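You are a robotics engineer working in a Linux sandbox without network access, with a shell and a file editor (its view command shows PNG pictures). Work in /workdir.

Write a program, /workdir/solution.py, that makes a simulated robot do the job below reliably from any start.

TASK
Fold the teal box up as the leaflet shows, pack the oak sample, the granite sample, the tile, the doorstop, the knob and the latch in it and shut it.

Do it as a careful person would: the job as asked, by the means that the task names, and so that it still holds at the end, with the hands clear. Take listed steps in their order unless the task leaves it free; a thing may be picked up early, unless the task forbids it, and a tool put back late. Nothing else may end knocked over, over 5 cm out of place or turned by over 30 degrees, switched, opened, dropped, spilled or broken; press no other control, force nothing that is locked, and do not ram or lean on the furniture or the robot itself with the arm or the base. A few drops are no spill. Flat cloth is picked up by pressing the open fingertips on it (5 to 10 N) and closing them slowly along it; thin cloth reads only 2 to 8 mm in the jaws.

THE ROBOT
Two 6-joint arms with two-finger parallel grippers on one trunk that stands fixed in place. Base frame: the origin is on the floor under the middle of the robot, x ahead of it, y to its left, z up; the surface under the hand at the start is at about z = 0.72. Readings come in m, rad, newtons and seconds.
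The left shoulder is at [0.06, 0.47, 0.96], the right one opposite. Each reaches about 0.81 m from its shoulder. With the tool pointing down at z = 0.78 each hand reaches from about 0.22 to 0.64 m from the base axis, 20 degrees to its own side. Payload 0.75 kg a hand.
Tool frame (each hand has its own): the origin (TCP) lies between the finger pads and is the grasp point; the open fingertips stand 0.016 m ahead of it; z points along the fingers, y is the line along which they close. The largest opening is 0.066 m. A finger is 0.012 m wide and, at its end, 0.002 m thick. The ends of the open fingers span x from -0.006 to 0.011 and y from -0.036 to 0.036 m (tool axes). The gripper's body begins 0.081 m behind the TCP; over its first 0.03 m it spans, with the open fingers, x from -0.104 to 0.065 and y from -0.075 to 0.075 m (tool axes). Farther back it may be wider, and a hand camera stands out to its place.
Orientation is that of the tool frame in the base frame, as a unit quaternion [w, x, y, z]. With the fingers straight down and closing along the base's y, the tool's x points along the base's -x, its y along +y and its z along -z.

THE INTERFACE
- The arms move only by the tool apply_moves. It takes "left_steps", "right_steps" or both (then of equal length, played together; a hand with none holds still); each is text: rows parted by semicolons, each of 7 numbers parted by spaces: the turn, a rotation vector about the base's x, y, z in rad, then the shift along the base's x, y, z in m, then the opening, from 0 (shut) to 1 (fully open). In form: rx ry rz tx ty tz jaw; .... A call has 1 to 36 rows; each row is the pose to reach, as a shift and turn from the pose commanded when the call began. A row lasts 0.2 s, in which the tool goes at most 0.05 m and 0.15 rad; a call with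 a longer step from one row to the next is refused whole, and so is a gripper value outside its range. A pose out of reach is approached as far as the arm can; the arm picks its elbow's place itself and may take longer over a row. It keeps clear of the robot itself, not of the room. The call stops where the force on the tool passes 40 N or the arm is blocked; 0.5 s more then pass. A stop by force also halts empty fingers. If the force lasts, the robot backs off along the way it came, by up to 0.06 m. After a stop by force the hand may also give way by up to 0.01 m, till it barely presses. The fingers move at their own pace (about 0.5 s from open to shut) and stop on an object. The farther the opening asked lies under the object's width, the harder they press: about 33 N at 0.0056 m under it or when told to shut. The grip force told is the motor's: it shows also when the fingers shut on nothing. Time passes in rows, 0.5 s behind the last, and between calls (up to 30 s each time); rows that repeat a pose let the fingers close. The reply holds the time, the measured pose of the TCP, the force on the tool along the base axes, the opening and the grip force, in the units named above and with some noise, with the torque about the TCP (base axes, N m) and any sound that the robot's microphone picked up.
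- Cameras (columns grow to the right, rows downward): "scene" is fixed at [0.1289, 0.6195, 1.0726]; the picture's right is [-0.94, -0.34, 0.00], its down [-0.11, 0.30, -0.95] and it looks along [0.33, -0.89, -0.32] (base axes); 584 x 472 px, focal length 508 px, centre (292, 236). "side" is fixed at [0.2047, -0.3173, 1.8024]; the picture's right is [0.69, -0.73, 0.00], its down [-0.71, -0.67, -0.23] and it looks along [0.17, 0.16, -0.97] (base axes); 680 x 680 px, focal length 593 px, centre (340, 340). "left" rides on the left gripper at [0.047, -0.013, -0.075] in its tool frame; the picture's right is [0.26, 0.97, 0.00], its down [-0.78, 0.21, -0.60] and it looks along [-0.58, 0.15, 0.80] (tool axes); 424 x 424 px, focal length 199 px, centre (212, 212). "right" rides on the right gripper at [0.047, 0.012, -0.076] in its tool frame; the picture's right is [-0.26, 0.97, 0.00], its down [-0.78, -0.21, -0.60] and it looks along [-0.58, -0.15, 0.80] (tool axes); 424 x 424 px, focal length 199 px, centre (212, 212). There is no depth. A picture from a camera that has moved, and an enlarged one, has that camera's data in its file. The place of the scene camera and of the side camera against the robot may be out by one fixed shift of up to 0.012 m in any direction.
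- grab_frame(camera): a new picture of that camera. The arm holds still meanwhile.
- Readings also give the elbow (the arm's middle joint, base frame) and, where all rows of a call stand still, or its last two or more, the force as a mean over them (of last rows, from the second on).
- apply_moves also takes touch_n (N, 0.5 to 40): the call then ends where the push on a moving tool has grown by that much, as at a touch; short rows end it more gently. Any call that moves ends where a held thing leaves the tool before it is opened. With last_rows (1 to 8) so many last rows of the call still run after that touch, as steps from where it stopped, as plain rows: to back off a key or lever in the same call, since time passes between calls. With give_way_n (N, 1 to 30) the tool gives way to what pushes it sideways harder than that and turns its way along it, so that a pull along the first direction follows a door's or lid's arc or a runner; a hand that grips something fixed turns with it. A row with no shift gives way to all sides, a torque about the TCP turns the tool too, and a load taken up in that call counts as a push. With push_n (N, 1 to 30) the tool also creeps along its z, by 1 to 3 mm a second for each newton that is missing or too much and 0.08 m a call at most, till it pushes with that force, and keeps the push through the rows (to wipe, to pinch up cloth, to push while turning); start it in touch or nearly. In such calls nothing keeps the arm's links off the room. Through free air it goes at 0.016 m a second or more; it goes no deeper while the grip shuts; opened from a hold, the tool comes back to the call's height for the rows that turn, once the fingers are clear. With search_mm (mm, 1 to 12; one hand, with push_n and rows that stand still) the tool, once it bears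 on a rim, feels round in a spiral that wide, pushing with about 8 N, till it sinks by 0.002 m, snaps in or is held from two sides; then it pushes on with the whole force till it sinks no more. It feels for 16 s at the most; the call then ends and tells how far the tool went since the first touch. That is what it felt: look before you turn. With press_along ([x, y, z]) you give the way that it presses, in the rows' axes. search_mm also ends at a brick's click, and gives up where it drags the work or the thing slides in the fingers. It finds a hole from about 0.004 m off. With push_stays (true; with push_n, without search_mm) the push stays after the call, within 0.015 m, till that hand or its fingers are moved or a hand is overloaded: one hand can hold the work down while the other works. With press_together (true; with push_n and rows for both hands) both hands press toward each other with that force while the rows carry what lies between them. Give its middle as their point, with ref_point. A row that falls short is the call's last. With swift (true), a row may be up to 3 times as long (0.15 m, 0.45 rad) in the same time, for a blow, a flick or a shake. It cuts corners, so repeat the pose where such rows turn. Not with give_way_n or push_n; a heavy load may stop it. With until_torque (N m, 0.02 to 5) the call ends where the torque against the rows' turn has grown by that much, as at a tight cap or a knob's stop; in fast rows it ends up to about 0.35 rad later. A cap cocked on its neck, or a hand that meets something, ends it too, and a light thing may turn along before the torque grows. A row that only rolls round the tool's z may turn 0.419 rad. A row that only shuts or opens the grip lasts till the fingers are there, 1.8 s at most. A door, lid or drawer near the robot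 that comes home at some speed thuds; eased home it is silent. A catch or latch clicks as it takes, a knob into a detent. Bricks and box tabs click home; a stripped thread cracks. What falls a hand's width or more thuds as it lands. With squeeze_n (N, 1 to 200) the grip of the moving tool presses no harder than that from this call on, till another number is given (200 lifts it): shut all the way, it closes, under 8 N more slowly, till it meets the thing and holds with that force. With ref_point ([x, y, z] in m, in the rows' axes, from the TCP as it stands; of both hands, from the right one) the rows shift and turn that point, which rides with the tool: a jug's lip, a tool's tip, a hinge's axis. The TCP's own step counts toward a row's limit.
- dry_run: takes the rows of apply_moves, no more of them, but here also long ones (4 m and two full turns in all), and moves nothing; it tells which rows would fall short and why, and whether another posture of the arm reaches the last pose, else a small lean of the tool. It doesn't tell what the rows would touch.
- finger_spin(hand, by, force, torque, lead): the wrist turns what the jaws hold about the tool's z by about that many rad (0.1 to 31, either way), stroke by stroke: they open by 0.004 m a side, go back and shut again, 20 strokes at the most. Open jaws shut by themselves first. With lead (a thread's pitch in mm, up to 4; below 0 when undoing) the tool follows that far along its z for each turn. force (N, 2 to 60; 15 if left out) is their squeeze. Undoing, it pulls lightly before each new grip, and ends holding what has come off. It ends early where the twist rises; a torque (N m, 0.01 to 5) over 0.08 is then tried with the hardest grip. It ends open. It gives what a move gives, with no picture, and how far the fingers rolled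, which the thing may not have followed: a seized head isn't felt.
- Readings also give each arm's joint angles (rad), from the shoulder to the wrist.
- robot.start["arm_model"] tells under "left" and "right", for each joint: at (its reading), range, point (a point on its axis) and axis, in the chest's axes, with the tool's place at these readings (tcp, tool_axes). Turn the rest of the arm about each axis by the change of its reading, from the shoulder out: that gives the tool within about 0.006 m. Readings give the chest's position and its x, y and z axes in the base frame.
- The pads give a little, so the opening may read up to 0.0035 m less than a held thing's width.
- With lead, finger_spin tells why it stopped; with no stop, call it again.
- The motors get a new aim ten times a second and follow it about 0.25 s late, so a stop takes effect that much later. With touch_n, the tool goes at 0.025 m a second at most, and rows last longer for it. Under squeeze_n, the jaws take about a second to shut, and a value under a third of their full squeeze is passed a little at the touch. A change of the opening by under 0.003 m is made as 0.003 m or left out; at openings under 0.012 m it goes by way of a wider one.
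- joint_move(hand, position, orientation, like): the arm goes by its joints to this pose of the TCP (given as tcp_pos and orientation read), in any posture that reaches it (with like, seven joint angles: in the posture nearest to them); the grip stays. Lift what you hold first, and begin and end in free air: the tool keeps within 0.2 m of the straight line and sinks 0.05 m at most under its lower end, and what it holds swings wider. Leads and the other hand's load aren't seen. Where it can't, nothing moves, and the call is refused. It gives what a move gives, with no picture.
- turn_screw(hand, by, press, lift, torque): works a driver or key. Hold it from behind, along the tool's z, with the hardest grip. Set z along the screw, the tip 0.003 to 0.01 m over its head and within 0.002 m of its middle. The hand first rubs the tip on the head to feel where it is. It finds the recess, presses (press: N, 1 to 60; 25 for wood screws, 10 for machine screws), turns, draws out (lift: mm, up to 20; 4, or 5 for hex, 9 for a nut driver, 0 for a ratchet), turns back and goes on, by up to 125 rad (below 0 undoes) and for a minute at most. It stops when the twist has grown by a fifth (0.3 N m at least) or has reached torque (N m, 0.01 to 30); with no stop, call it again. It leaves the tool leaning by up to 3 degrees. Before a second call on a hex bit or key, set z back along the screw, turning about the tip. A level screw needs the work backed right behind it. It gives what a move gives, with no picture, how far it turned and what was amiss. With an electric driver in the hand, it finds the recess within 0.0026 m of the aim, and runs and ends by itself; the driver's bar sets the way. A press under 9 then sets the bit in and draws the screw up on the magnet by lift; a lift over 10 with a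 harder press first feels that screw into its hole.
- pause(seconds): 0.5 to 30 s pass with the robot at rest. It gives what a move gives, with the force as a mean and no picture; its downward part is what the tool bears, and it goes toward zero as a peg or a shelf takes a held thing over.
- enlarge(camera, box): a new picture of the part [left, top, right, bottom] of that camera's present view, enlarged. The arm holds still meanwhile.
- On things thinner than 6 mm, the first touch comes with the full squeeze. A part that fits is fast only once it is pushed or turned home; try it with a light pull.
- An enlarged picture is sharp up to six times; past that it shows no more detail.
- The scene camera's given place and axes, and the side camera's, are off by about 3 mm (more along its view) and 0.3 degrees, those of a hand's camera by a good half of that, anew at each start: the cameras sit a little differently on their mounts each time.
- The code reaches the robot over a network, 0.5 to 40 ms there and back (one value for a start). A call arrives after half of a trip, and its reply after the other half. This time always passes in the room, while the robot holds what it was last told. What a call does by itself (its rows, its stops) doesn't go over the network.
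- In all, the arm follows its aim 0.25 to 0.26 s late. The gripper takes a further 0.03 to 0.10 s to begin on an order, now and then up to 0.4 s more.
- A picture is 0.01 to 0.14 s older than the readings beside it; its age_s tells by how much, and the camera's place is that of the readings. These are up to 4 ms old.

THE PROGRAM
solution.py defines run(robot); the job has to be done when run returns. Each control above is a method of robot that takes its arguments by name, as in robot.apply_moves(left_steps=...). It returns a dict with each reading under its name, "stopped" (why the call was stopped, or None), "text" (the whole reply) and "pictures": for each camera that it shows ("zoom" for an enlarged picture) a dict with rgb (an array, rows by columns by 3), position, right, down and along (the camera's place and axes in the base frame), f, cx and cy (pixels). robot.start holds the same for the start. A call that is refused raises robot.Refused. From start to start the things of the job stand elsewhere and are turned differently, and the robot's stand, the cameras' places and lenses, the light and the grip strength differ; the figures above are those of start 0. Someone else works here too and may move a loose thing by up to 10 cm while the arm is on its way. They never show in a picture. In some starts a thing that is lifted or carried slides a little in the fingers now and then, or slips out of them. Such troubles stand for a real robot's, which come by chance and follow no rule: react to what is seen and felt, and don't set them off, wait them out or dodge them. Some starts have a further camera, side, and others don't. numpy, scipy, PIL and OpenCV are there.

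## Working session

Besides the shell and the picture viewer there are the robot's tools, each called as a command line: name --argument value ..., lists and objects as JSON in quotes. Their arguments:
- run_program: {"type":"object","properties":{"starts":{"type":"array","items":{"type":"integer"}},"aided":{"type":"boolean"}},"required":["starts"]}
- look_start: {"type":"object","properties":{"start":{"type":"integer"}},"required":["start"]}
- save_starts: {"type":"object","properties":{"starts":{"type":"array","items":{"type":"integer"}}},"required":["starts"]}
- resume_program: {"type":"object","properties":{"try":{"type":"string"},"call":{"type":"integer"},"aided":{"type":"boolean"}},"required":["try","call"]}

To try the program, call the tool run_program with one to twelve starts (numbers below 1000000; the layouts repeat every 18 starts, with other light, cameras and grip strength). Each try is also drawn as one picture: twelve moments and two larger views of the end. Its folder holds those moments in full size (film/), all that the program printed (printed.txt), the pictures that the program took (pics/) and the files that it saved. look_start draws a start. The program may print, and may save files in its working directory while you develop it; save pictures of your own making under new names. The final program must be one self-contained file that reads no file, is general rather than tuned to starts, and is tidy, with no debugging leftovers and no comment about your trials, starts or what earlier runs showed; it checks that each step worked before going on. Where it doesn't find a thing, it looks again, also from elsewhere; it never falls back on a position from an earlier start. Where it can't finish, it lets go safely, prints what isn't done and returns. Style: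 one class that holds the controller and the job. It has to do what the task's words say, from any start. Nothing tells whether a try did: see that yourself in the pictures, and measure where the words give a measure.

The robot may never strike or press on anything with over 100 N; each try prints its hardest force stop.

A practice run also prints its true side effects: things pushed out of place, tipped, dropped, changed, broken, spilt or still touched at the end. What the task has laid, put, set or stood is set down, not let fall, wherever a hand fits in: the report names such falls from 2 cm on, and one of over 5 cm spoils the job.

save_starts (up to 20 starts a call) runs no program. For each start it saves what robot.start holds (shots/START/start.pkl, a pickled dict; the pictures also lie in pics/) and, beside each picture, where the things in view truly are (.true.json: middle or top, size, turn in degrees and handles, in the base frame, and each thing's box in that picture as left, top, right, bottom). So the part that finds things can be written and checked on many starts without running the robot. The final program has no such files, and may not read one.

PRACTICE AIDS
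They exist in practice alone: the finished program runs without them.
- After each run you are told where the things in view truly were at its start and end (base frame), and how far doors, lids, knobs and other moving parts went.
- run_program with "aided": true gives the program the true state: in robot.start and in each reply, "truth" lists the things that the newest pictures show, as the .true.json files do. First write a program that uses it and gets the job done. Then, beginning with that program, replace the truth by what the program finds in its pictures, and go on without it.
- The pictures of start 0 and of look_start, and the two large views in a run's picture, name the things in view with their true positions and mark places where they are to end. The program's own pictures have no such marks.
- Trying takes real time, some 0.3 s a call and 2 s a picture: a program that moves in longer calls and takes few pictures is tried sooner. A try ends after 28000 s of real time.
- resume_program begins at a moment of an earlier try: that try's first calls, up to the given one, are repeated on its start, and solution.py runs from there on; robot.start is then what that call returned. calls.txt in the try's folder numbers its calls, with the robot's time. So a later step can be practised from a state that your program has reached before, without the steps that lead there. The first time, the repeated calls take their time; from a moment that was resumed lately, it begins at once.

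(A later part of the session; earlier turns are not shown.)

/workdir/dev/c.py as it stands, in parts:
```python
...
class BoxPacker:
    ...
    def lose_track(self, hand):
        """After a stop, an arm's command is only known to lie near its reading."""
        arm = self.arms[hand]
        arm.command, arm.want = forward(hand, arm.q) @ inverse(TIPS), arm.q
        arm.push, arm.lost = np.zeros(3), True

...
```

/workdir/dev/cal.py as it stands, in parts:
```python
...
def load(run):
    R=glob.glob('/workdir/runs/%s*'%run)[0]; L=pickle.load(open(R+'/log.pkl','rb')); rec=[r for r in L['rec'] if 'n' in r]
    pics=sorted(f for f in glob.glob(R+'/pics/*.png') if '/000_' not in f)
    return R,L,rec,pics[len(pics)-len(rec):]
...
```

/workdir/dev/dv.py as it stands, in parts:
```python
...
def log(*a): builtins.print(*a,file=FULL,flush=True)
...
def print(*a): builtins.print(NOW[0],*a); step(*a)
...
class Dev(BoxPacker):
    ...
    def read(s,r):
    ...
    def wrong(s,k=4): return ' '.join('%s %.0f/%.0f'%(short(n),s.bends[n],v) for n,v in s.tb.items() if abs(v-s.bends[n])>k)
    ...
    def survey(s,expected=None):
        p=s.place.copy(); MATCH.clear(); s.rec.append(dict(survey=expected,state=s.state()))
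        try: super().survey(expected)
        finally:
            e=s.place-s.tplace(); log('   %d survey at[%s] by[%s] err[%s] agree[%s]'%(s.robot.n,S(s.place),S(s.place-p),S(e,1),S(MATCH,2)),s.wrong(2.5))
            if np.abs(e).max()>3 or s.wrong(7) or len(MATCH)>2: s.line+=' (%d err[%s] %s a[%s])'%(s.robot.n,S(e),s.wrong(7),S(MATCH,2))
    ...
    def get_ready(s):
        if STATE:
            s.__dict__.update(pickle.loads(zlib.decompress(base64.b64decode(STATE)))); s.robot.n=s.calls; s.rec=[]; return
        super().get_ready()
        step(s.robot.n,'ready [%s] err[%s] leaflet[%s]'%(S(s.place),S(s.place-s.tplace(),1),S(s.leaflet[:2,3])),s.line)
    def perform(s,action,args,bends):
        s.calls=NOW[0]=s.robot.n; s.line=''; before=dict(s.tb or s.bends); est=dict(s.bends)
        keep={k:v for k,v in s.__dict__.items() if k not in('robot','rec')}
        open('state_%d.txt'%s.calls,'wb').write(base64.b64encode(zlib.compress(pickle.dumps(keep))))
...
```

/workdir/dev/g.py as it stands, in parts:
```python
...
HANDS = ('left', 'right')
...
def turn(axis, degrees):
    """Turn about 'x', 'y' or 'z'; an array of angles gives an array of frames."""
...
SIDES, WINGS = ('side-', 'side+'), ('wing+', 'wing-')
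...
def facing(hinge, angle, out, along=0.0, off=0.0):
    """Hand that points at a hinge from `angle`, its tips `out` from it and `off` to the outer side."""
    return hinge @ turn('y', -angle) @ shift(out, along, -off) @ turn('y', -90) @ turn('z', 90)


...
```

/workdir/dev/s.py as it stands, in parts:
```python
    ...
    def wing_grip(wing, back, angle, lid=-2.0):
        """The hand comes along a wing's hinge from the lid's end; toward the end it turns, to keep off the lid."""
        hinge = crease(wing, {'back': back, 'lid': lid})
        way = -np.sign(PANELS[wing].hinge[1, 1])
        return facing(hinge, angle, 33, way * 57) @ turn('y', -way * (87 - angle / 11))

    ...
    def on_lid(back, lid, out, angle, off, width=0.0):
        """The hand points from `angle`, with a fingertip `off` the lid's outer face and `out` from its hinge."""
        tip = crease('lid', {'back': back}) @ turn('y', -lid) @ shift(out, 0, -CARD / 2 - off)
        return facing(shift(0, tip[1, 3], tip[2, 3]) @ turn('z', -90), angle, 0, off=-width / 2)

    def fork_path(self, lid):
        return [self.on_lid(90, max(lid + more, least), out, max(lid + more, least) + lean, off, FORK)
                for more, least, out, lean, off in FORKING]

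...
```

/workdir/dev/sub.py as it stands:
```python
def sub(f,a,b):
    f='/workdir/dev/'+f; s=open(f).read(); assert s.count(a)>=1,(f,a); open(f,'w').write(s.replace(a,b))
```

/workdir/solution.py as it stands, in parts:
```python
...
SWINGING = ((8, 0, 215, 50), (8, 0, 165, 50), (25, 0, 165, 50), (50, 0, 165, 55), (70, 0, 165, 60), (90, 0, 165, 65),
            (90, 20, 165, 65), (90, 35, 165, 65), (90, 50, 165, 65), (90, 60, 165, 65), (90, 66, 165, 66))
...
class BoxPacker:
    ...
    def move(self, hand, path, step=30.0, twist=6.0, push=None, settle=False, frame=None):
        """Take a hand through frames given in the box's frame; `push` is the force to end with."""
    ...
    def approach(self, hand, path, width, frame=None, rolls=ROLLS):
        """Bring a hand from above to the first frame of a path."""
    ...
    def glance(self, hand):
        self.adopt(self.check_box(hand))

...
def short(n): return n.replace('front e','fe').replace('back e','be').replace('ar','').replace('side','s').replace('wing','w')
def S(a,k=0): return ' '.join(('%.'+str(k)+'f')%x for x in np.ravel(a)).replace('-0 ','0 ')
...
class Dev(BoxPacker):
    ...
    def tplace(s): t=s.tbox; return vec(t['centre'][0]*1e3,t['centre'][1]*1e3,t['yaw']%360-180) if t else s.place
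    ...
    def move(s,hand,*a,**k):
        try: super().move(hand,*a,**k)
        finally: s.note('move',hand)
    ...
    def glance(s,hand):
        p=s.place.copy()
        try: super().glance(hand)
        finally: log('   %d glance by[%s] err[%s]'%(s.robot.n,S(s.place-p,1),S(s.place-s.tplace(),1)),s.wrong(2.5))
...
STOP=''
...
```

```bash
cd /workdir/dev; cut -c1-200 ../runs/067*/steps.txt; ./fl 067 "bend_wing w+" "zzz" 170 | grep -v "^$" | tail -62
```

```text
44 ready [364 -230 23] err[-6.8 2.3 -0.5] leaflet[636 -209]  things knob[-6 0] gran[-2 1 -0] door[-5 2] tile[-5 1 1] latc[-6 2 0] oak [-5 1 1]
44 tip_ear fe+ w59.9 (64 err[-10 -1 -1]  a[0.99 0.99]) | fe+ 19
64 raise_side fe+ w42.6 >[350 -240 8] (83 err[-10 1 -1]  a[0.99 0.99]) | s+ 28 fe+ 16
83 stand_side s+ w14.3 (99 err[-8 0 0]  a[0.99 0.99]) | s+ 83 fe+ 2
99 tip_ear fe- w2.0 >[400 -240 0] (115 err[-7 0 -0]  a[0.99 0.99]) w63.0 (133 err[-9 -2 -1]  a[0.98 0.98]) | fe- 20
133 raise_side fe- w42.6 >[470 -360 -8] (150 err[-8 -1 -0]  a[0.98 0.98]) | s- 27
150 stand_side s- w14.6 (166 err[-8 1 -0]  a[0.99 0.99]) | s- 82 fe- 5
166 turn_ears fe-,be- w2.0 >[420 -260 8] (180 err[-9 1 -1]  a[0.98 0.98]) w2.0 w2.0 (217 err[-9 0 -0]  a[0.98 0.98]) | fe- 91 be- 91
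217 turn_ears fe+,be+ w2.2 w2.0 (257 err[-8 1 -0]  a[0.99 0.99]) | fe+ 91 be+ 90
257 start_front  w2.0 (272 err[-10 1 -0]  a[1.00 1.00]) | front 25 fe- 84
272 raise_front  w2.0 >[360 -300 8] (289 err[-8 2 -0]  a[0.99 0.99]) w5.3 w3.1 (308 err[-9 1 -1]  a[0.99 0.99]) | front 42
308 curl_rim  w2.5 (323 err[-8 0 -1]  a[0.97 0.99]) | front 36 rim 52
323 roll_in  w2.0 >[310 -140 8] (340 err[-8 1 -1]  a[0.94 0.94]) w20.4 w23.2 w19.0 w22.7 w19.0 w22.1 w16.0 w15.7 (388 err[-4 -4 -1] front 43/52 inner 60/52 a[0.96 0.96]) | front 52 rim 56 inner 52
388 roll_in  w2.0 >[330 -120 0] (404 err[-7 0 -1] front 45/52 a[0.98 0.98]) w15.1 w13.2 w9.0 w9.0 <click, click> (442 err[-5 -2 -1]  a[0.99 0.99]) | front 90 s- 89 s+ 89 rim 80 inner 99
442 start_back  w8.7 (459 err[-7 1 -0]  a[0.98 0.98]) | back 24
459 pack  gran:l[-3 1 -0] w41.4 | 
480 pack  knob:r[-5 -3] w30.8 | 
501 pack  w2.0 >[330 -80 24] (520 err[-7 0 -1]  a[0.95 0.95]) oak :l[-4 1 1] w41.2 | 
542 pack  latc:l[-5 0 -1] w19.3 | 
560 pack  w2.0 >[390 -40 40] (577 err[-6 -1 -1]  a[0.97 0.97]) w2.0 >[390 -40 40] (591 err[-6 0 -1]  a[0.96 0.96]) door:l[-2 4] w42.3 | 
611 pack  w2.0 >[350 -20 8] (629 err[-6 0 -1] fe- 80/90 fe+ 80/90 a[0.93 0.93 0.93 0.97]) tile:r[-4 -1 -0] w41.4 (655 err[-6 2 -1] fe- 81/90 fe+ 80/90 a[0.98 0.98]) | 
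655 bend_wing w+ w2.2 (672 err[-3 1 -0] fe- 80/90 fe+ 80/90 a[0.98 0.99]) | w+ 89 tuck -6
672 bend_wing w- w2.8 (688 err[-2 0 -1] fe- 81/90 fe+ 80/90 lid 4/-3 a[0.95 0.96]) | w- 89
688 bend_tuck  w2.2 (704 err[-5 3 -0] fe- 81/90 fe+ 80/90 a[0.97 0.97]) | tuck 74
704 swing_lid  w2.0 >[350 -80 24] (722 err[-6 2 -1] fe- 81/90 fe+ 80/90 a[0.99 0.99]) things knob[-5 0] tile[-8 1 1] gran[-8 3 0] door[-7 1] latc[-6 1 -1] oak [-6 1 2] (746 err[-7 -1 -1] fe- 81/90 fe+
The box is folded, packed and shut.
END calls 748 t 1441 cpu 99 {'oak ': '46 43 12', 'gran': '-55 46 12', 'tile': '-51 -51 12', 'door': '48 -58 14', 'knob': '55 -13 14', 'latc': '-4 0 13'} front 90 back 88 lid 92 tuck 87 w+ 89 w- 89
== 655 bend_wing w+
658 glance by[1.1 -0.3 0.2] err[-4.9 1.3 -0.8] fe- 81/90 fe+ 80/90 be- 94/91 be+ 94/90 w+ -3/0 tuck -4/0
661 r move w34.4 e[-1 0 -3] F[-6 2 2] box[5 -2 1 0] 
662 r jaws 0 w2.2 e[0 0 -2] F[-6 1 3] box[5 -2 1 0] back 24 w+ -3
664 r move w5.0 e[3 -4 -2] F[1 0 1] box[0 -1 2 3] back 30 w+ 148 tuck -17
665 r wait w5.3 e[2 -5 -3] F[1 0 0] box[-1 -1 1 3] 
666 r move w2.0 e[-1 -1 -3] F[-4 1 -0] box[-2 -2 1 0] back 23 lid -4 w+ 94 tuck -6
667 r jaws 26 w26.0 e[2 -2 -2] F[-4 1 2] box[-2 -2 1 0] w+ 89
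668 r move w26.0 e[1 -3 -2] F[0 0 -3] box[-2 -2 1 0] 
672 survey at[347 -23 9] by[-5 -1 1] err[-2.7 1.4 -0.3] agree[0.98 0.99] fe- 80/90 fe+ 80/90 be- 94/91 be+ 94/90
655 bend_wing w+ w2.2 (672 err[-3 1 -0] fe- 80/90 fe+ 80/90 a[0.98 0.99]) | w+ 89 tuck -6
== 672 bend_wing w-
675 glance by[2.1 -2.1 -0.1] err[-0.6 -0.7 -0.3] fe- 80/90 fe+ 80/90 be- 94/91 be+ 94/90
678 r move w33.9 e[1 0 -0] F[2 -1 -4] box[1 1 0 0] 
679 r jaws 0 w2.8 e[1 1 0] F[3 -1 0] box[1 1 0 0] back 21 lid -1
680 r move w5.0 e[0 -1 -2] F[-6 0 1] box[7 3 0 2] back 31 w- 149 tuck -18
681 r wait w5.3 e[2 -1 -2] F[-1 0 -1] box[9 2 0 2] lid -3
682 r move w2.0 e[1 -1 -0] F[-4 0 1] box[7 -2 0 0] back 24 w- 95 tuck -7
683 r jaws 26 w26.0 e[3 -1 0] F[-3 1 2] box[7 -2 0 0] w- 89
684 r move w26.0 e[2 -2 -2] F[0 1 -4] box[7 -2 0 0] 
688 survey at[355 -26 8] by[6 -2 -0] err[-1.7 -0.4 -0.7] agree[0.95 0.96] s+ 92/89 back 17/24 fe- 81/90 fe+ 80/90 be- 94/91 be+ 94/90 lid 4/-3 w- 87/89 tuck -1/-7
672 bend_wing w- w2.8 (688 err[-2 0 -1] fe- 81/90 fe+ 80/90 lid 4/-3 a[0.95 0.96]) | w- 89
== 688 bend_tuck 
691 glance by[-1.6 -0.4 0.2] err[-3.3 -0.8 -0.6] s+ 93/89 back 17/24 fe- 81/90 fe+ 80/90 be- 94/91 be+ 94/90 lid 3/-3 w- 87/89 tuck -2/-7
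694 r move w33.9 e[0 -1 0] F[5 -2 -3] box[3 0 1 0] 
695 r jaws 0 w2.2 e[0 -1 0] F[4 -1 1] box[3 0 1 0] back 22 tuck 14
696 r move w2.2 e[-1 2 -2] F[-2 -2 2] box[3 -1 1 0] back 23 lid 1 tuck 124
697 r wait w2.0 e[0 2 -1] F[-1 -2 2] box[3 0 1 0] 
698 r move w2.0 e[-2 -1 -2] F[4 2 -2] box[3 -2 0 0] lid -1 tuck 75
699 r jaws 26 w26.0 e[-2 -2 -1] F[5 2 -2] box[3 -2 0 0] 
700 r move w26.0 e[-1 1 -1] F[0 0 -4] box[3 -2 0 0] 
704 survey at[352 -25 8] by[-2 2 -1] err[-5.2 2.9 -0.3] agree[0.97 0.97] s+ 92/89 back 22/24 fe- 81/90 fe+ 80/90 be- 93/91 be+ 94/90
688 bend_tuck  w2.2 (704 err[-5 3 -0] fe- 81/90 fe+ 80/90 a[0.97 0.97]) | tuck 74
== 704 swing_lid 
707 glance by[0.0 -1.3 0.3] err[-5.2 1.6 0.0] s+ 92/89 back 22/24 fe- 81/90 fe+ 80/90 be- 93/91 be+ 94/90
711 r move w26.0 e[-1 0 -1] F[1 1 2] box[5 -2 0 0] 
712 r jaws 0 w2.0 e[-1 0 -2] F[1 0 7] box[5 -2 0 0] 
713 r move w2.0 e[-1 0 -2] F[1 1 7] box[5 -2 0 0] 
714 r move w2.2 e[-3 1 -3] F[2 5 -4] box[-9 -52 18 0] 
715 r move w2.2 e[-2 2 -2] F[1 2 4] box[0 1 2 0] 
716 r jaws 22 w22.1 e[0 -1 -2] F[1 2 1] box[0 1 2 0] 
717 r move w22.1 e[-1 0 -0] F[0 -2 -3] box[0 1 2 0] 
722 survey at[344 -77 25] by[-6 3 1] err[-6.4 1.5 -0.9] agree[0.99 0.99] fe- 81/90 fe+ 80/90 be- 93/91 be+ 94/90
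730 glance by[0.3 -0.4 -0.0] err[-6.1 1.1 -0.9] back 22/24 fe- 81/90 fe+ 80/90 be- 93/91 be+ 94/90
732 r move w0.0 e[1 -2 -0] F[-5 -3 -0] box[5 -4 1 0] lid 64
733 r move w45.4 e[1 -2 -1] F[-6 -4 1] box[5 -4 1 0] 
734 r move w45.4 e[0 0 -2] F[-7 -7 -0] box[5 -4 1 0] lid 66
735 r move w45.4 e[-1 0 1] F[8 6 -1] box[5 -4 1 0] lid 84 tuck 91
736 r move w45.4 e[2 -3 1] F[7 5 -1] box[5 -4 1 0] lid 87
737 r move w45.4 e[2 -3 -0] F[-4 -3 3] box[5 -4 1 0] lid 90
738 r move w45.1 e[0 -1 -4] F[-1 -1 2] box[5 -4 1 0] tuck 88
739 r move w45.4 e[-2 -6 -8] F[-4 -5 3] box[5 -4 1 0] lid 92
740 r wait w45.6 e[-2 -3 -9] F[-2 -3 4] box[5 -4 1 0] 
741 r move w45.4 e[-1 0 1] F[1 1 -3] box[5 -4 1 0] 
746 survey at[343 -80 25] by[-1 -2 0] err[-6.7 -0.8 -0.5] agree[0.99 0.77] back 85/88 fe- 81/90 fe+ 81/90 be- 93/90 be+ 94/90 lid 95/92 w+ 81/89 tuck 52/87
704 swing_lid  w2.0 >[350 -80 24] (722 err[-6 2 -1] fe- 81/90 fe+ 80/90 a[0.99 0.99]) things knob[-5 0] tile[-8 1 1] gran[-8 3 0] door[-7 1] latc[-6 1 -1] oak [-6 1 2] (7
The box is folded, packed and shut.
END calls 748 t 1441 cpu 99 {'oak ': '46 43 12', 'gran': '-55 46 12', 'tile': '-51 -51 12', 'door': '48 -58 14', 'knob': '55 -13 14', 'latc': '-4 0 13'} front 90 back 88 
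```

```bash
cd /workdir/runs/066_start43; sed -n '620,696p' calls.txt | awk '{printf "%s:%s:%s ",$1,$2,substr($4,1,2)}'
```

```text
620:1144.4:gr 621:1145.8:ap 622:1146.5:ap 623:1147.2:ap 624:1148.6:ap 625:1149.7:ap 626:1151.0:ap 627:1152.6:ap 628:1156.3:ap 629:1163.1:ap 630:1163.1:gr 631:1163.2:en 632:1171.6:ap 633:1179.3:ap 634:1180.6:ap 635:1182.0:ap 636:1182.0:gr 637:1183.6:ap 638:1184.3:ap 639:1185.0:ap 640:1186.0:ap 641:1193.7:ap 642:1219.2:pa 643:1223.2:ap 644:1224.1:ap 645:1225.0:ap 646:1226.4:ap 647:1230.5:ap 648:1230.6:gr 649:1230.6:en 650:1237.7:ap 651:1239.2:ap 652:1239.2:gr 653:1240.8:ap 654:1241.8:ap 655:1242.7:ap 656:1250.4:ap 657:1276.0:pa 658:1280.1:ap 659:1281.0:ap 660:1282.0:ap 661:1283.3:ap 662:1288.0:ap 663:1288.0:gr 664:1288.0:en 665:1294.6:ap 666:1295.6:ap 667:1295.6:gr 668:1297.2:ap 669:1298.1:ap 670:1303.8:ap 671:1329.3:pa 672:1332.0:ap 673:1333.0:ap 674:1333.9:ap 675:1334.6:ap 676:1337.2:ap 677:1337.2:gr 678:1337.2:en 679:1343.8:ap 680:1345.4:ap 681:1345.5:gr 682:1346.8:ap 683:1347.6:ap 684:1348.5:ap 685:1349.2:ap 686:1350.2:ap 687:1350.9:ap 688:1353.4:ap 689:1354.2:ap 690:1355.1:ap 691:1356.2:ap 692:1357.8:ap 693:1358.7:ap 694:1361.7:ap 695:1361.7:gr 696:1361.7:en 
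```

```bash
cd /workdir/dev && python3 - <<'E'
from sub import sub
sub('dv.py',"s.robot.n=s.calls; s.rec=[]; return","""s.robot.n=s.calls; s.rec=[]
            if 'FRESH' in STOP:
                s.tb=None; s.read(s.robot.start)
                for h in HANDS: s.lose_track(h); s.arms[h].jaw=s.arms[h].width
                s.survey({n:s.bends[n] for n in WINGS+('tuck','back','lid')}); print('fresh',s.place,s.wrong(0))
            return""")
E
./mk dev FRESH 067 704
```

```text
(no output)
```

resume_program --try "066_start43" --call 678 --aided true

```text
start 43: the program ran to its end; ended at 1434 s after 47 calls; force stops 0; side effects: none; picture: runs/068_start43/film.png
truly, at the start (base frame, m): teal box middle [0.371, -0.232, 0.721], turned -157.0 degrees; oak sample middle [0.396, 0.09, 0.729], turned 101.0 degrees; teal box inside top [0.372, -0.233, 0.723], turned -157.0 degrees; granite sample middle [0.505, 0.188, 0.729], turned -92.0 degrees; tile middle [0.527, 0.022, 0.729], turned -156.0 degrees; doorstop middle [0.277, 0.03, 0.731], turned -13.0 degrees; knob middle [0.6, -0.05, 0.731], turned -174.0 degrees; latch middle [0.285, 0.139, 0.73], turned -127.0 degrees; teal box front wall middle [0.322, -0.115, 0.721], turned to -0.0 degrees (shut 90.0, open 0.0); teal box right side middle [0.26, -0.279, 0.721], turned to 0.0 degrees (shut 90.0, open 0.0); teal box left side middle [0.483, -0.184, 0.721], turned to 0.0 degrees (shut 90.0, open 0.0); teal box wall top middle [0.311, -0.09, 0.721], turned to -0.0 degrees (shut 90.0, open 0.0); teal box back wall middle [0.421, -0.348, 0.721], turned to -0.0 degrees (shut 90.0, open 0.0); teal box right front ear middle [0.21, -0.162, 0.721], turned to -0.0 degrees (shut 90.0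, open 0.0); teal box inner wall middle [0.3, -0.065, 0.721], turned to 0.0 degrees (shut 90.0, open 0.0); teal box left front ear middle [0.432, -0.067, 0.721], turned to -0.0 degrees (shut 90.0, open 0.0)
truly, at the end (base frame, m): teal box middle [0.361, -0.08, 0.721], turned -154.0 degrees; oak sample middle [0.296, -0.067, 0.732], turned -63.0 degrees; teal box inside top [0.362, -0.082, 0.723], turned -154.0 degrees; granite sample middle [0.385, -0.019, 0.732], turned -63.0 degrees; tile middle [0.342, -0.155, 0.732], turned -62.0 degrees; doorstop middle [0.434, -0.115, 0.734], turned 105.0 degrees; knob middle [0.417, -0.072, 0.734], turned -99.0 degrees; latch middle [0.359, -0.09, 0.733], turned -64.0 degrees; teal box right back ear middle [0.343, -0.198, 0.746], turned to 91.7 degrees (shut 90.0, open 0.0); teal box back wall middle [0.407, -0.172, 0.746], turned to 89.6 degrees (shut 90.0, open 0.0); teal box right lid wing middle [0.28, -0.124, 0.748], turned to 88.8 degrees (shut 90.0, open 0.0); teal box right side middle [0.275, -0.123, 0.746], turned to 89.4 degrees (shut 90.0, open 0.0); teal box lid middle [0.364, -0.085, 0.768], turned to 92.1 degrees (shut 90.0, open 0.0); teal box left back ear middle [0.467, -0.137, 0.746], turned to 91.5 degrees (shut 90.0, open 0.0)
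truly, parts that move: teal box front wall turns from 90 (shut) to 0 (open) degrees: -0 at the start, -2.3 to 90.7 on the way, 89.5 at the end; teal box right side turns from 90 (shut) to 0 (open) degrees: 0 at the start, -0.1 to 137.6 on the way, 89.4 at the end; teal box left side turns from 90 (shut) to 0 (open) degrees: 0 at the start, -0.2 to 139.2 on the way, 88.7 at the end; teal box wall top turns from 90 (shut) to 0 (open) degrees: -0 at the start, -0.2 to 98.8 on the way, 80.7 at the end; teal box back wall turns from 90 (shut) to 0 (open) degrees: -0 at the start, -0.7 to 89.6 on the way, 89.6 at the end; teal box right front ear turns from 90 (shut) to 0 (open) degrees: -0 at the start, -4.6 to 158.3 on the way, 89.6 at the end; teal box inner wall turns from 90 (shut) to 0 (open) degrees: 0 at the start, 0 to 109 on the way, 98.4 at the end; teal box left front ear turns from 90 (shut) to 0 (open) degrees: -0 at the start, -7.6 to 159.8 on the way, 89.6 at the end
0 fresh [359.3 -27.3   8.5] w- 86/89 be- 93/90 s- 88/89 lid 4/-1 rim 81/81 be+ 93/89 w+ 86/87 back 20/25
706 The box is folded, packed and shut.
706 END calls 751 t 1434 cpu 14 {'oak ': '-53 40 12', 'gran': '48 44 12', 'tile': '-50 -59 12', 'door': '50 -63 14', 'knob': '54 -17 14', 'latc': '-6 -8 13'} front 90 back 90 lid 92 tuck 88 w+ 88 w- 89
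```

```bash
cd /workdir/dev && ./fl 068 "swing_lid" "zzz" 170 | tail -24; python3 - <<'E'
import pickle
for r in ['068_start43']:
    d=pickle.load(open(f'../runs/{r}/log.pkl','rb'))
    for x in d['rec']:
        if 'tb' in x: print(x['n'],x['by'],{k:round(v,1) for k,v in x['tb'].items() if k[:4] in('wing','side','tuck','lid')})
E
```

```text
710 glance by[-0.9 -0.6 0.2] err[-5.6 1.0 -0.2] w- 86/89 be- 93/90 lid 4/-1 be+ 93/89 back 20/25 fe- 81/90 fe+ 80/90
713 r move w26.0 e[0 1 2] F[0 2 -3] box[5 -2 0 0] w- 89 be- 90 s- 89 rim 81 be+ 89 w+ 87 back 25 fe- 90 inner 98 front 90 fe+ 90 gran(48 44) knob(53 -17) oak (-53 40)
714 r jaws 0 w2.2 e[0 1 2] F[1 0 -0] box[4 -2 0 0] 
715 r move w2.2 e[0 2 3] F[1 -1 1] box[4 -2 0 0] 
716 r move w2.2 e[-2 2 2] F[3 6 -0] box[-5 -51 17 0] 
717 r move w2.2 e[-2 3 3] F[-1 1 8] box[1 0 2 0] 
718 r jaws 22 w22.1 e[0 -4 -1] F[0 0 2] box[1 0 2 0] 
719 r move w22.1 e[2 -1 1] F[0 -2 -3] box[1 0 2 0] 
725 survey at[355 -79 26] by[-5 1 2] err[-5.7 1.5 -0.4] agree[0.99 0.99] be- 93/90 lid 4/-1 be+ 93/89 back 21/25 fe- 82/90 fe+ 81/90
733 glance by[-0.1 0.1 0.0] err[-5.8 1.5 -0.4] be- 93/90 lid 4/-1 be+ 93/89 back 20/25 fe- 82/90 fe+ 81/90
735 r move w0.0 e[1 -1 0] F[-5 -3 1] box[5 -3 0 0] lid 64 s+ 89 tuck 74
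736 r move w44.8 e[0 -2 -1] F[-6 -3 0] box[5 -3 0 0] 
737 r move w44.8 e[-1 0 0] F[-7 -7 -1] box[5 -3 0 0] lid 66
738 r move w44.8 e[-1 -1 2] F[6 6 -1] box[5 -4 0 0] lid 84 tuck 91
739 r move w44.8 e[2 -6 1] F[7 4 -1] box[5 -4 0 0] lid 87
740 r move w44.8 e[2 -2 2] F[-4 -4 3] box[5 -4 0 0] lid 90
741 r move w44.8 e[1 -2 -3] F[2 1 3] box[5 -4 0 0] 
742 r move w44.8 e[-2 -6 -7] F[-5 -4 2] box[5 -4 0 0] lid 92 tuck 88
743 r wait w44.8 e[-4 -3 -8] F[-2 -2 2] box[5 -4 0 0] 
744 r move w44.5 e[1 -3 3] F[0 1 -4] box[5 -4 0 0] 
749 survey at[355 -81 26] by[0 -3 0] err[-6.1 -1.1 -0.2] agree[1.00 1.00] w- 112/89 w+ 82/88 fe- 81/90 fe+ 81/90 tuck 53/88
706 swing_lid  w2.2 >[360 -80 24] (725 err[-6 1 -0] fe- 82/90 fe+ 81/90 a[0.99 0.99]) things tile[-7 2 0] knob[-5 0] door[-7 0] oak [-6 1 0] latc[-12 14 -1] gran[-5 3 -0]
The box is folded, packed and shut.
END calls 751 t 1434 cpu 14 {'oak ': '-53 40 12', 'gran': '48 44 12', 'tile': '-50 -59 12', 'door': '50 -63 14', 'knob': '54 -17 14', 'latc': '-6 -8 13'} front 90 back 90
705 survey {'wing-': 88.8, 'side-': 88.7, 'lid': -0.8, 'wing+': 87.1}
706 close_up {'wing-': 88.8, 'side-': 88.7, 'lid': -0.8, 'wing+': 87.1}
710 check_box {'wing-': 88.8, 'side-': 88.7, 'lid': -0.8, 'wing+': 87.1}
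724 survey {'wing-': 88.8, 'side-': 88.6, 'lid': -1.0, 'wing+': 87.1, 'side+': 88.7}
725 close_up {'wing-': 88.8, 'side-': 88.6, 'lid': -1.0, 'wing+': 87.1, 'side+': 88.7}
728 look_for_things {'wing-': 88.8, 'side-': 88.6, 'lid': -1.0, 'wing+': 87.1, 'side+': 88.7}
730 look_for_things {'wing-': 88.8, 'side-': 88.6, 'lid': -1.0, 'wing+': 87.1, 'side+': 88.7}
733 check_box {'wing-': 88.8, 'side-': 88.6, 'lid': -1.0, 'wing+': 87.1, 'side+': 88.7, 'tuck': 73.9}
748 survey {'wing-': 88.8, 'side-': 89.4, 'lid': 92.1, 'wing+': 87.8, 'side+': 88.7, 'tuck': 88.1}
749 close_up {'wing-': 88.8, 'side-': 89.4, 'lid': 92.1, 'wing+': 87.8, 'side+': 88.7, 'tuck': 88.1}
```

```bash
cd /workdir/runs; grep -hE " w[+-] 1[2-9][0-9]( |$)" 0[456]*/full.txt | cut -c1-130 | sed 's/^ *//' | tail -24; grep -lE "wing" 0[34]*/printed.txt | tr '\n' ' '; grep -hoE "(w[+-]|wing[+-]?)[ :=']+1[3-9][0-9]" 0[34]*/printed.txt | sort | uniq -c | tail
```

```text
614 r move w4.6 e[5 -3 3] F[3 0 3] box[-17 8 8 13] back 20 w+ 139 tuck -15
630 r move w4.3 e[-3 4 2] F[-5 3 1] box[21 12 -7 11] back 23 w- 141 lid -1 tuck -16
570 r move w5.8 e[2 -2 0] F[3 2 2] box[-21 2 8 8] back 25 w+ 136 tuck -17
585 r move w5.8 e[-2 2 0] F[-4 1 0] box[39 5 -7 8] back 26 w- 137 lid -3 tuck -17
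695 r move w5.8 e[4 -2 1] F[1 0 1] box[-3 8 5 9] back 24 w+ 139 tuck -17
711 r move w5.6 e[-4 2 -1] F[-6 1 2] box[24 9 -5 7] back 26 w- 140 lid -2 tuck -18
587 r move w4.6 e[0 -2 -2] F[2 0 1] box[-16 0 3 3] back 29 lid -2 w+ 146 tuck -21
603 r move w4.3 e[-2 1 -0] F[-5 0 1] box[10 7 -4 6] back 27 lid -1 w- 147 tuck -20
621 r move w4.1 e[2 -3 -3] F[1 2 0] box[-4 -2 1 1] back 31 lid -2 w+ 151 tuck -19
654 r move w3.8 e[-3 1 -1] F[-6 -1 2] box[5 2 -2 3] back 29 w- 151 tuck -19
587 r move w4.3 e[1 -4 -1] F[2 0 2] box[-6 -1 1 3] back 29 lid -2 w+ 150 tuck -18
605 r move w3.8 e[0 -1 0] F[-6 -1 2] box[6 4 -2 4] back 28 w- 150 tuck -18
621 r move w4.1 e[3 -2 -1] F[1 2 0] box[-4 -2 1 2] back 30 lid -2 w+ 151 tuck -19
656 r move w3.8 e[-6 1 -2] F[-6 -2 2] box[4 2 -3 3] back 28 lid -1 w- 152 tuck -18
670 r move w4.3 e[1 -2 -0] F[3 -1 1] box[-8 1 2 6] back 26 w+ 148 tuck -16
684 r move w4.2 e[-1 -1 -1] F[-4 1 1] box[7 2 -2 4] back 27 lid -1 w- 149 tuck -17
703 r move w5.0 e[0 -4 -0] F[3 0 1] box[1 -4 0 2] back 30 w+ 149 tuck -18
718 r move w4.5 e[3 -2 2] F[-6 0 1] box[11 -2 -1 3] back 29 w- 150 tuck -19
664 r move w5.0 e[3 -4 -2] F[1 0 1] box[0 -1 2 3] back 30 w+ 148 tuck -17
680 r move w5.0 e[0 -1 -2] F[-6 0 1] box[7 3 0 2] back 31 w- 149 tuck -18
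038_start6/printed.txt 039_start6/printed.txt 040_start6/printed.txt 041_start6/printed.txt 042_start6/printed.txt 043_start6/printed.txt       1 wing+ 138
      1 wing+ 148
      1 wing- 136
      1 wing- 138
      1 wing- 148
```

```bash
cd /workdir/dev && cat > x_truth.py <<'E'
def run(robot):
    seen={}
    print({k:[round(x,3) for x in robot.start[k]] for k in('right_tcp_pos','right_force')})
    for c in('scene','side','left','right'):
        for t in robot.grab_frame(camera=c)['truth']:
            if 'now' in t: seen[t['name'][9:]]=round(t['now'],1)
            elif t['name']=='teal box': seen['box']=(t['centre'],t['yaw'],t['tilt'])
    print(seen)
E
cp x_truth.py ../solution.py
```

```text
(no output)
```

resume_program --try "066_start43" --call 707 --aided true

```text
start 43: the program ran to its end; ended at 1386 s after 4 calls; force stops 0; side effects: sb box lid is still touched; picture: runs/069_start43/film.png
truly, at the start (base frame, m): teal box middle [0.371, -0.232, 0.721], turned -157.0 degrees; oak sample middle [0.396, 0.09, 0.729], turned 101.0 degrees; teal box inside top [0.372, -0.233, 0.723], turned -157.0 degrees; granite sample middle [0.505, 0.188, 0.729], turned -92.0 degrees; tile middle [0.527, 0.022, 0.729], turned -156.0 degrees; doorstop middle [0.277, 0.03, 0.731], turned -13.0 degrees; knob middle [0.6, -0.05, 0.731], turned -174.0 degrees; latch middle [0.285, 0.139, 0.73], turned -127.0 degrees; teal box front wall middle [0.322, -0.115, 0.721], turned to -0.0 degrees (shut 90.0, open 0.0); teal box right side middle [0.26, -0.279, 0.721], turned to 0.0 degrees (shut 90.0, open 0.0); teal box left side middle [0.483, -0.184, 0.721], turned to 0.0 degrees (shut 90.0, open 0.0); teal box wall top middle [0.311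, -0.09, 0.721], turned to -0.0 degrees (shut 90.0, open 0.0); teal box back wall middle [0.421, -0.348, 0.721], turned to -0.0 degrees (shut 90.0, open 0.0); teal box right front ear middle [0.21, -0.162, 0.721], turned to -0.0 degrees (shut 90.0, open 0.0); teal box inner wall middle [0.3, -0.065, 0.721], turned to 0.0 degrees (shut 90.0, open 0.0); teal box left front ear middle [0.432, -0.067, 0.721], turned to -0.0 degrees (shut 90.0, open 0.0)
truly, at the end (base frame, m): teal box middle [0.309, 0.038, 0.721], turned -172.0 degrees; oak sample middle [0.252, 0.069, 0.732], turned -83.0 degrees; granite sample middle [0.352, 0.086, 0.732], turned -83.0 degrees; teal box lid middle [0.314, 0.001, 0.843], turned to 40.5 degrees (shut 90.0, open 0.0); teal box lid flap middle [0.303, 0.082, 0.907], turned to 73.8 degrees (shut 90.0, open 0.0); teal box right lid wing middle [0.22, 0.005, 0.833], turned to 88.7 degrees (shut 90.0, open 0.0); teal box back wall middle [0.322, -0.063, 0.746], turned to 90.7 degrees (shut 90.0, open 0.0); teal box left side middle [0.405, 0.051, 0.746], turned to 90.2 degrees (shut 90.0, open 0.0); teal box right side middle [0.213, 0.025, 0.746], turned to 88.7 degrees (shut 90.0, open 0.0); teal box wall top middle [0.296, 0.135, 0.771], turned to 80.7 degrees (shut 90.0, open 0.0); teal box inner wall middle [0.297, 0.132, 0.748], turned to 98.4 degrees (shut 90.0, open 0.0); teal box front wall middle [0.296, 0.139, 0.746], turned to 89.5 degrees (shut 90.0, open 0.0)
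truly, parts that move: teal box front wall turns from 90 (shut) to 0 (open) degrees: -0 at the start, -0 to 89.5 on the way, 89.5 at the end; teal box right side turns from 90 (shut) to 0 (open) degrees: 0 at the start, 0 to 88.7 on the way, 88.7 at the end; teal box left side turns from 90 (shut) to 0 (open) degrees: 0 at the start, 0 to 91.6 on the way, 90.2 at the end; teal box wall top turns from 90 (shut) to 0 (open) degrees: -0 at the start, -0 to 80.7 on the way, 80.7 at the end; teal box back wall turns from 90 (shut) to 0 (open) degrees: -0 at the start, -0 to 90.7 on the way, 90.7 at the end; teal box right front ear turns from 90 (shut) to 0 (open) degrees: -0 at the start, -0 to -0 on the way, -0 at the end; teal box inner wall turns from 90 (shut) to 0 (open) degrees: 0 at the start, 0 to 98.4 on the way, 98.4 at the end; teal box left front ear turns from 90 (shut) to 0 (open) degrees: -0 at the start, -0 to -0 on the way, -0 at the end
{'right_tcp_pos': [0.311, -0.001, 0.872], 'right_force': [-2.3, -7.0, 1.3]}
{'box': ([0.309, 0.038, 0.721], -172.0, 0), 'lid': 40.5, 'lid flap': 73.8, 'right lid wing': 88.7, 'left lid wing': 82.4, 'back wall': 90.7, 'right back ear': 95.1, 'left back ear': 95.8, 'left side': 90.2, 'right side': 88.7, 'wall top': 80.7, 'inner wall': 98.4, 'front wall': 89.5}
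```

```bash
cd /workdir/dev && python3 - <<'E'
from sub import sub
sub('s.py',"return facing(hinge, angle, 33, way * 57) @ turn('y', -way * (87 - angle / 11))","return facing(hinge, angle, 36, way * 56) @ turn('y', -way * (87 - angle / (5.5 if wing=='wing+' else 4.3)))")
E
./mk dev bend_tuck 067 655
```

```text
(no output)
```

resume_program --try "067_start43" --call 655 --aided true

```text
start 43: the program ran to its end; ended at 1442 s after 91 calls; force stops 0; side effects: none; picture: runs/070_start43/film.png
truly, at the start (base frame, m): teal box middle [0.371, -0.232, 0.721], turned -157.0 degrees; oak sample middle [0.396, 0.09, 0.729], turned 101.0 degrees; teal box inside top [0.372, -0.233, 0.723], turned -157.0 degrees; granite sample middle [0.505, 0.188, 0.729], turned -92.0 degrees; tile middle [0.527, 0.022, 0.729], turned -156.0 degrees; doorstop middle [0.277, 0.03, 0.731], turned -13.0 degrees; knob middle [0.6, -0.05, 0.731], turned -174.0 degrees; latch middle [0.285, 0.139, 0.73], turned -127.0 degrees; teal box front wall middle [0.322, -0.115, 0.721], turned to -0.0 degrees (shut 90.0, open 0.0); teal box right side middle [0.26, -0.279, 0.721], turned to 0.0 degrees (shut 90.0, open 0.0); teal box left side middle [0.483, -0.184, 0.721], turned to 0.0 degrees (shut 90.0, open 0.0); teal box wall top middle [0.311, -0.09, 0.721], turned to -0.0 degrees (shut 90.0, open 0.0); teal box back wall middle [0.421, -0.348, 0.721], turned to -0.0 degrees (shut 90.0, open 0.0); teal box right front ear middle [0.21, -0.162, 0.721], turned to -0.0 degrees (shut 90.0, open 0.0); teal box inner wall middle [0.3, -0.065, 0.721], turned to 0.0 degrees (shut 90.0, open 0.0); teal box left front ear middle [0.432, -0.067, 0.721], turned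 to -0.0 degrees (shut 90.0, open 0.0)
truly, at the end (base frame, m): teal box middle [0.361, -0.081, 0.721], turned -155.0 degrees; oak sample middle [0.385, -0.021, 0.732], turned -65.0 degrees; teal box inside top [0.362, -0.082, 0.723], turned -155.0 degrees; granite sample middle [0.294, -0.062, 0.732], turned -65.0 degrees; tile middle [0.337, -0.148, 0.732], turned 115.0 degrees; doorstop middle [0.429, -0.111, 0.734], turned 33.0 degrees; knob middle [0.417, -0.068, 0.734], turned 112.0 degrees; latch middle [0.358, -0.082, 0.733], turned -65.0 degrees; teal box right back ear middle [0.341, -0.199, 0.746], turned to 90.6 degrees (shut 90.0, open 0.0); teal box back wall middle [0.405, -0.173, 0.746], turned to 89.9 degrees (shut 90.0, open 0.0); teal box right lid wing middle [0.279, -0.123, 0.748], turned to 87.8 degrees (shut 90.0, open 0.0); teal box right side middle [0.274, -0.122, 0.746], turned to 89.4 degrees (shut 90.0, open 0.0); teal box left back ear middle [0.466, -0.14, 0.746], turned to 90.5 degrees (shut 90.0, open 0.0); teal box lid middle [0.364, -0.085, 0.767], turned to 91.9 degrees (shut 90.0, open 0.0)
truly, parts that move: teal box front wall turns from 90 (shut) to 0 (open) degrees: -0 at the start, -0.8 to 90.6 on the way, 89.5 at the end; teal box right side turns from 90 (shut) to 0 (open) degrees: 0 at the start, -0.1 to 137.2 on the way, 89.4 at the end; teal box left side turns from 90 (shut) to 0 (open) degrees: 0 at the start, 0 to 138.6 on the way, 88.8 at the end; teal box wall top turns from 90 (shut) to 0 (open) degrees: -0 at the start, -0.2 to 99.4 on the way, 80.3 at the end; teal box back wall turns from 90 (shut) to 0 (open) degrees: -0 at the start, -0.4 to 89.9 on the way, 89.9 at the end; teal box right front ear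 turns from 90 (shut) to 0 (open) degrees: -0 at the start, -3.7 to 157.9 on the way, 89.6 at the end; teal box inner wall turns from 90 (shut) to 0 (open) degrees: 0 at the start, 0 to 109.4 on the way, 98.7 at the end; teal box left front ear turns from 90 (shut) to 0 (open) degrees: -0 at the start, -6.4 to 158.3 on the way, 89.6 at the end
704 The box is folded, packed and shut.
704 END calls 746 t 1442 cpu 22 {'oak ': '47 44 12', 'gran': '-53 46 12', 'tile': '-50 -51 12', 'door': '49 -56 14', 'knob': '56 -12 14', 'latc': '-3 0 13'} front 90 back 90 lid 92 tuck 88 w+ 88 w- 88
```

```bash
cd /workdir/dev && ./fl 070 "bend_wing" "zzz" 150 | grep -v glance | tail -32
```

```text
694 r move w33.9 e[0 0 -0] F[-1 0 -3] box[4 0 1 0] 
695 r jaws 0 w2.2 e[1 -1 0] F[-2 2 1] box[4 0 1 0] back 23 lid -2 tuck 13
696 r move w2.2 e[-1 2 -1] F[-4 -3 3] box[4 0 0 0] lid 1 tuck 124 tile(-52 -51)
697 r wait w2.2 e[0 2 -1] F[0 -1 1] box[4 0 0 0] 
698 r move w2.0 e[-1 -1 -1] F[6 1 -2] box[3 -1 0 0] back 24 lid -1 tuck 75
699 r jaws 26 w26.0 e[-1 -1 -1] F[5 2 -1] box[3 -1 0 0] 
700 r move w26.0 e[-1 -1 -1] F[1 -1 -3] box[3 -1 0 0] 
704 survey at[357 -25 6] by[-1 3 -1] err[-4.4 3.3 -0.7] agree[1.00 1.00] s+ 92/89 back 20/25 fe- 81/90 fe+ 80/90 be+ 93/90 lid 3/-1
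687 bend_tuck  w2.2 (704 err[-4 3 -1] fe- 81/90 fe+ 80/90 a[1.00 1.00]) | tuck 74
== 704 swing_lid 
709 r move w26.0 e[0 1 0] F[-3 -4 1] box[4 -3 0 0] 
710 r jaws 0 w2.0 e[0 2 -0] F[-1 -3 5] box[5 -3 0 0] 
711 r move w2.0 e[0 2 -0] F[-1 -3 4] box[5 -3 0 0] 
712 r move w2.0 e[-3 2 -1] F[3 6 -2] box[-2 -54 18 0]  door(49 -56)
713 r move w2.0 e[-2 3 -0] F[-1 4 10] box[1 0 1 0] 
714 r jaws 22 w22.1 e[0 -1 -0] F[0 1 1] box[1 0 1 0] 
715 r move w22.1 e[-1 0 -1] F[-1 -1 -3] box[1 0 1 0] 
720 survey at[354 -78 24] by[-6 2 0] err[-6.7 2.1 -0.5] agree[0.98 0.98] back 20/24 fe- 82/90 fe+ 81/90 be+ 93/90 lid 3/-1
730 r move w0.0 e[1 -2 0] F[-5 -2 2] box[5 -5 1 0] lid 64 w+ 87
731 r move w45.4 e[0 -2 0] F[-5 -3 -0] box[6 -4 1 0] 
732 r move w45.4 e[0 -2 -1] F[-7 -6 -0] box[6 -4 1 0] 
733 r move w45.4 e[0 0 2] F[7 8 -0] box[5 -6 1 0] lid 84 tuck 91
734 r move w45.4 e[2 -3 1] F[7 5 -1] box[5 -6 1 0] lid 86 tuck 92
735 r move w45.4 e[1 -2 -0] F[-4 -4 2] box[5 -6 1 0] lid 89 tuck 91
736 r move w45.1 e[0 -2 -5] F[-3 -3 2] box[5 -6 1 0] lid 91 tuck 89
737 r move w45.4 e[0 -7 -7] F[-4 -5 2] box[5 -6 1 0] 
738 r wait w45.4 e[-2 -3 -8] F[-2 -3 2] box[5 -6 1 0] 
739 r move w45.4 e[0 -1 1] F[1 1 -2] box[5 -6 1 0] 
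744 survey at[355 -82 25] by[0 -4 0] err[-6.4 -0.5 -0.1] agree[0.99 0.85] fe- 82/90 fe+ 81/90 be+ 93/90 w+ 82/88 w- 104/88 tuck 54/88
704 swing_lid  w2.0 >[360 -80 24] (720 err[-7 2 -1] fe- 82/90 fe+ 81/90 a[0.98 0.98]) things knob[-5 -0] tile[-7 0 -0] gran[-7 1 -0] door[-6 0] latc[-
The box is folded, packed and shut.
END calls 746 t 1442 cpu 22 {'oak ': '47 44 12', 'gran': '-53 46 12', 'tile': '-50 -51 12', 'door': '49 -56 14', 'knob': '56 -12 14', 'latc': '-3 0 13
```

```bash
cd /workdir/dev; ./fl 070 "655 bend_wing" "687 bend_tuck" 130 | grep -E "move|jaws|wait|survey"; grep -n "def wing_grip" -A6 s.py
```

```text
660 r move w34.4 e[0 0 -1] F[-1 -1 2] box[4 -2 1 0] 
661 r jaws 0 w2.2 e[0 0 -1] F[-1 -2 3] box[4 -2 1 0] w+ -3
663 r move w5.3 e[4 -5 1] F[2 0 3] box[-7 3 4 8] back 24 w+ 142 tuck -15
664 r wait w5.6 e[2 -6 -0] F[1 0 2] box[-8 3 4 8] 
665 r move w2.2 e[0 0 -3] F[-7 1 1] box[-8 -3 2 0] lid -4 w+ 93 tuck -5
666 r jaws 26 w26.0 e[3 -2 -1] F[-3 0 1] box[-8 -3 3 0] w+ 85
667 r move w26.0 e[2 -3 2] F[2 0 -3] box[-8 -3 3 0] 
671 survey at[340 -25 10] by[-12 -3 2] err[-4.6 1.4 -1.0] agree[0.98 0.98] fe- 81/90 fe+ 80/90 be- 94/91 be+ 94/90
677 r move w33.9 e[1 -1 -0] F[3 -1 -3] box[1 -1 1 0] 
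678 r jaws 0 w2.8 e[1 -1 -0] F[1 -2 1] box[1 -1 1 0] back 21 lid -1
679 r move w4.8 e[1 -2 1] F[-6 -2 3] box[18 10 -4 10] back 23 w- 143 tuck -16 knob(57 -14)
680 r wait w4.8 e[3 -1 0] F[-3 -1 2] box[19 10 -4 10]  tile(-49 -50)
681 r move w2.2 e[-2 0 -1] F[2 1 1] box[18 -5 -2 0] back 25 lid -4 w- 93 tuck -5
682 r jaws 26 w26.3 e[-2 0 -2] F[0 1 2] box[18 -5 -2 0] w- 86
683 r move w26.3 e[2 -2 -1] F[0 1 -3] box[18 -5 -2 0] 
687 survey at[357 -24 7] by[14 1 -3] err[-4.5 3.0 -1.0] agree[1.00 1.00] back 21/24 fe- 81/90 fe+ 80/90 be- 93/91 be+ 94/90 lid
15:    def wing_grip(wing, back, angle, lid=-2.0):
16-        """The hand comes along a wing's hinge from the lid's end; toward the end it turns, to keep off the lid."""
17-        hinge = crease(wing, {'back': back, 'lid': lid})
18-        way = -np.sign(PANELS[wing].hinge[1, 1])
19-        return facing(hinge, angle, 36, way * 56) @ turn('y', -way * (87 - angle / (5.5 if wing=='wing+' else 4.3)))
20-
21-    def wing_path(self, wing):
```

```bash
cd /workdir/dev && python3 - <<'E'
from sub import sub
sub('s.py',"return facing(hinge, angle, 36, way * 56) @ turn('y', -way * (87 - angle / (5.5 if wing=='wing+' else 4.3)))","return facing(hinge, angle, 33, way * 57) @ turn('y', -way * (87 - angle / 11))")
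E
cat > x_swing.py <<'E'

def show(s,tag):
    for c in('scene','side'):
        try: s.read(s.robot.grab_frame(camera=c))
        except Exception as e: pass
    print(tag,' '.join('%s %.1f'%(short(n),s.tb.get(n,0)) for n in('back','lid','side+','side-','wing+','wing-','back ear+','back ear-')),S(s.tplace(),1))
def swing_lid(s):
    swing=[s.on_lid(*key,2) for key in SWINGING]
    show(s,'pre')
    s.approach('right',swing+s.fork_path(66)[1:],0); s.glance('right')
    s.move('right',swing[1:5],step=15,twist=5); show(s,'70')
    for l in (0,15,30,36,40,44,50,66):
        s.move('right',s.on_lid(90,l,165,65,2),step=15,twist=5); show(s,l)
    raise SystemExit
Dev.swing_lid=swing_lid
E
./mk dev FRESH 070 704; cat x_swing.py >> ../solution.py; python3 - <<'E'
s=open('/workdir/solution.py').read()
s=s.replace("s.survey({n:s.bends[n] for n in WINGS","show(s,'start'); s.place=s.tplace()+(-6,2,-.5); s.survey({n:s.bends[n] for n in WINGS")
open('/workdir/solution.py','w').write(s)
E
```

```text
(no output)
```

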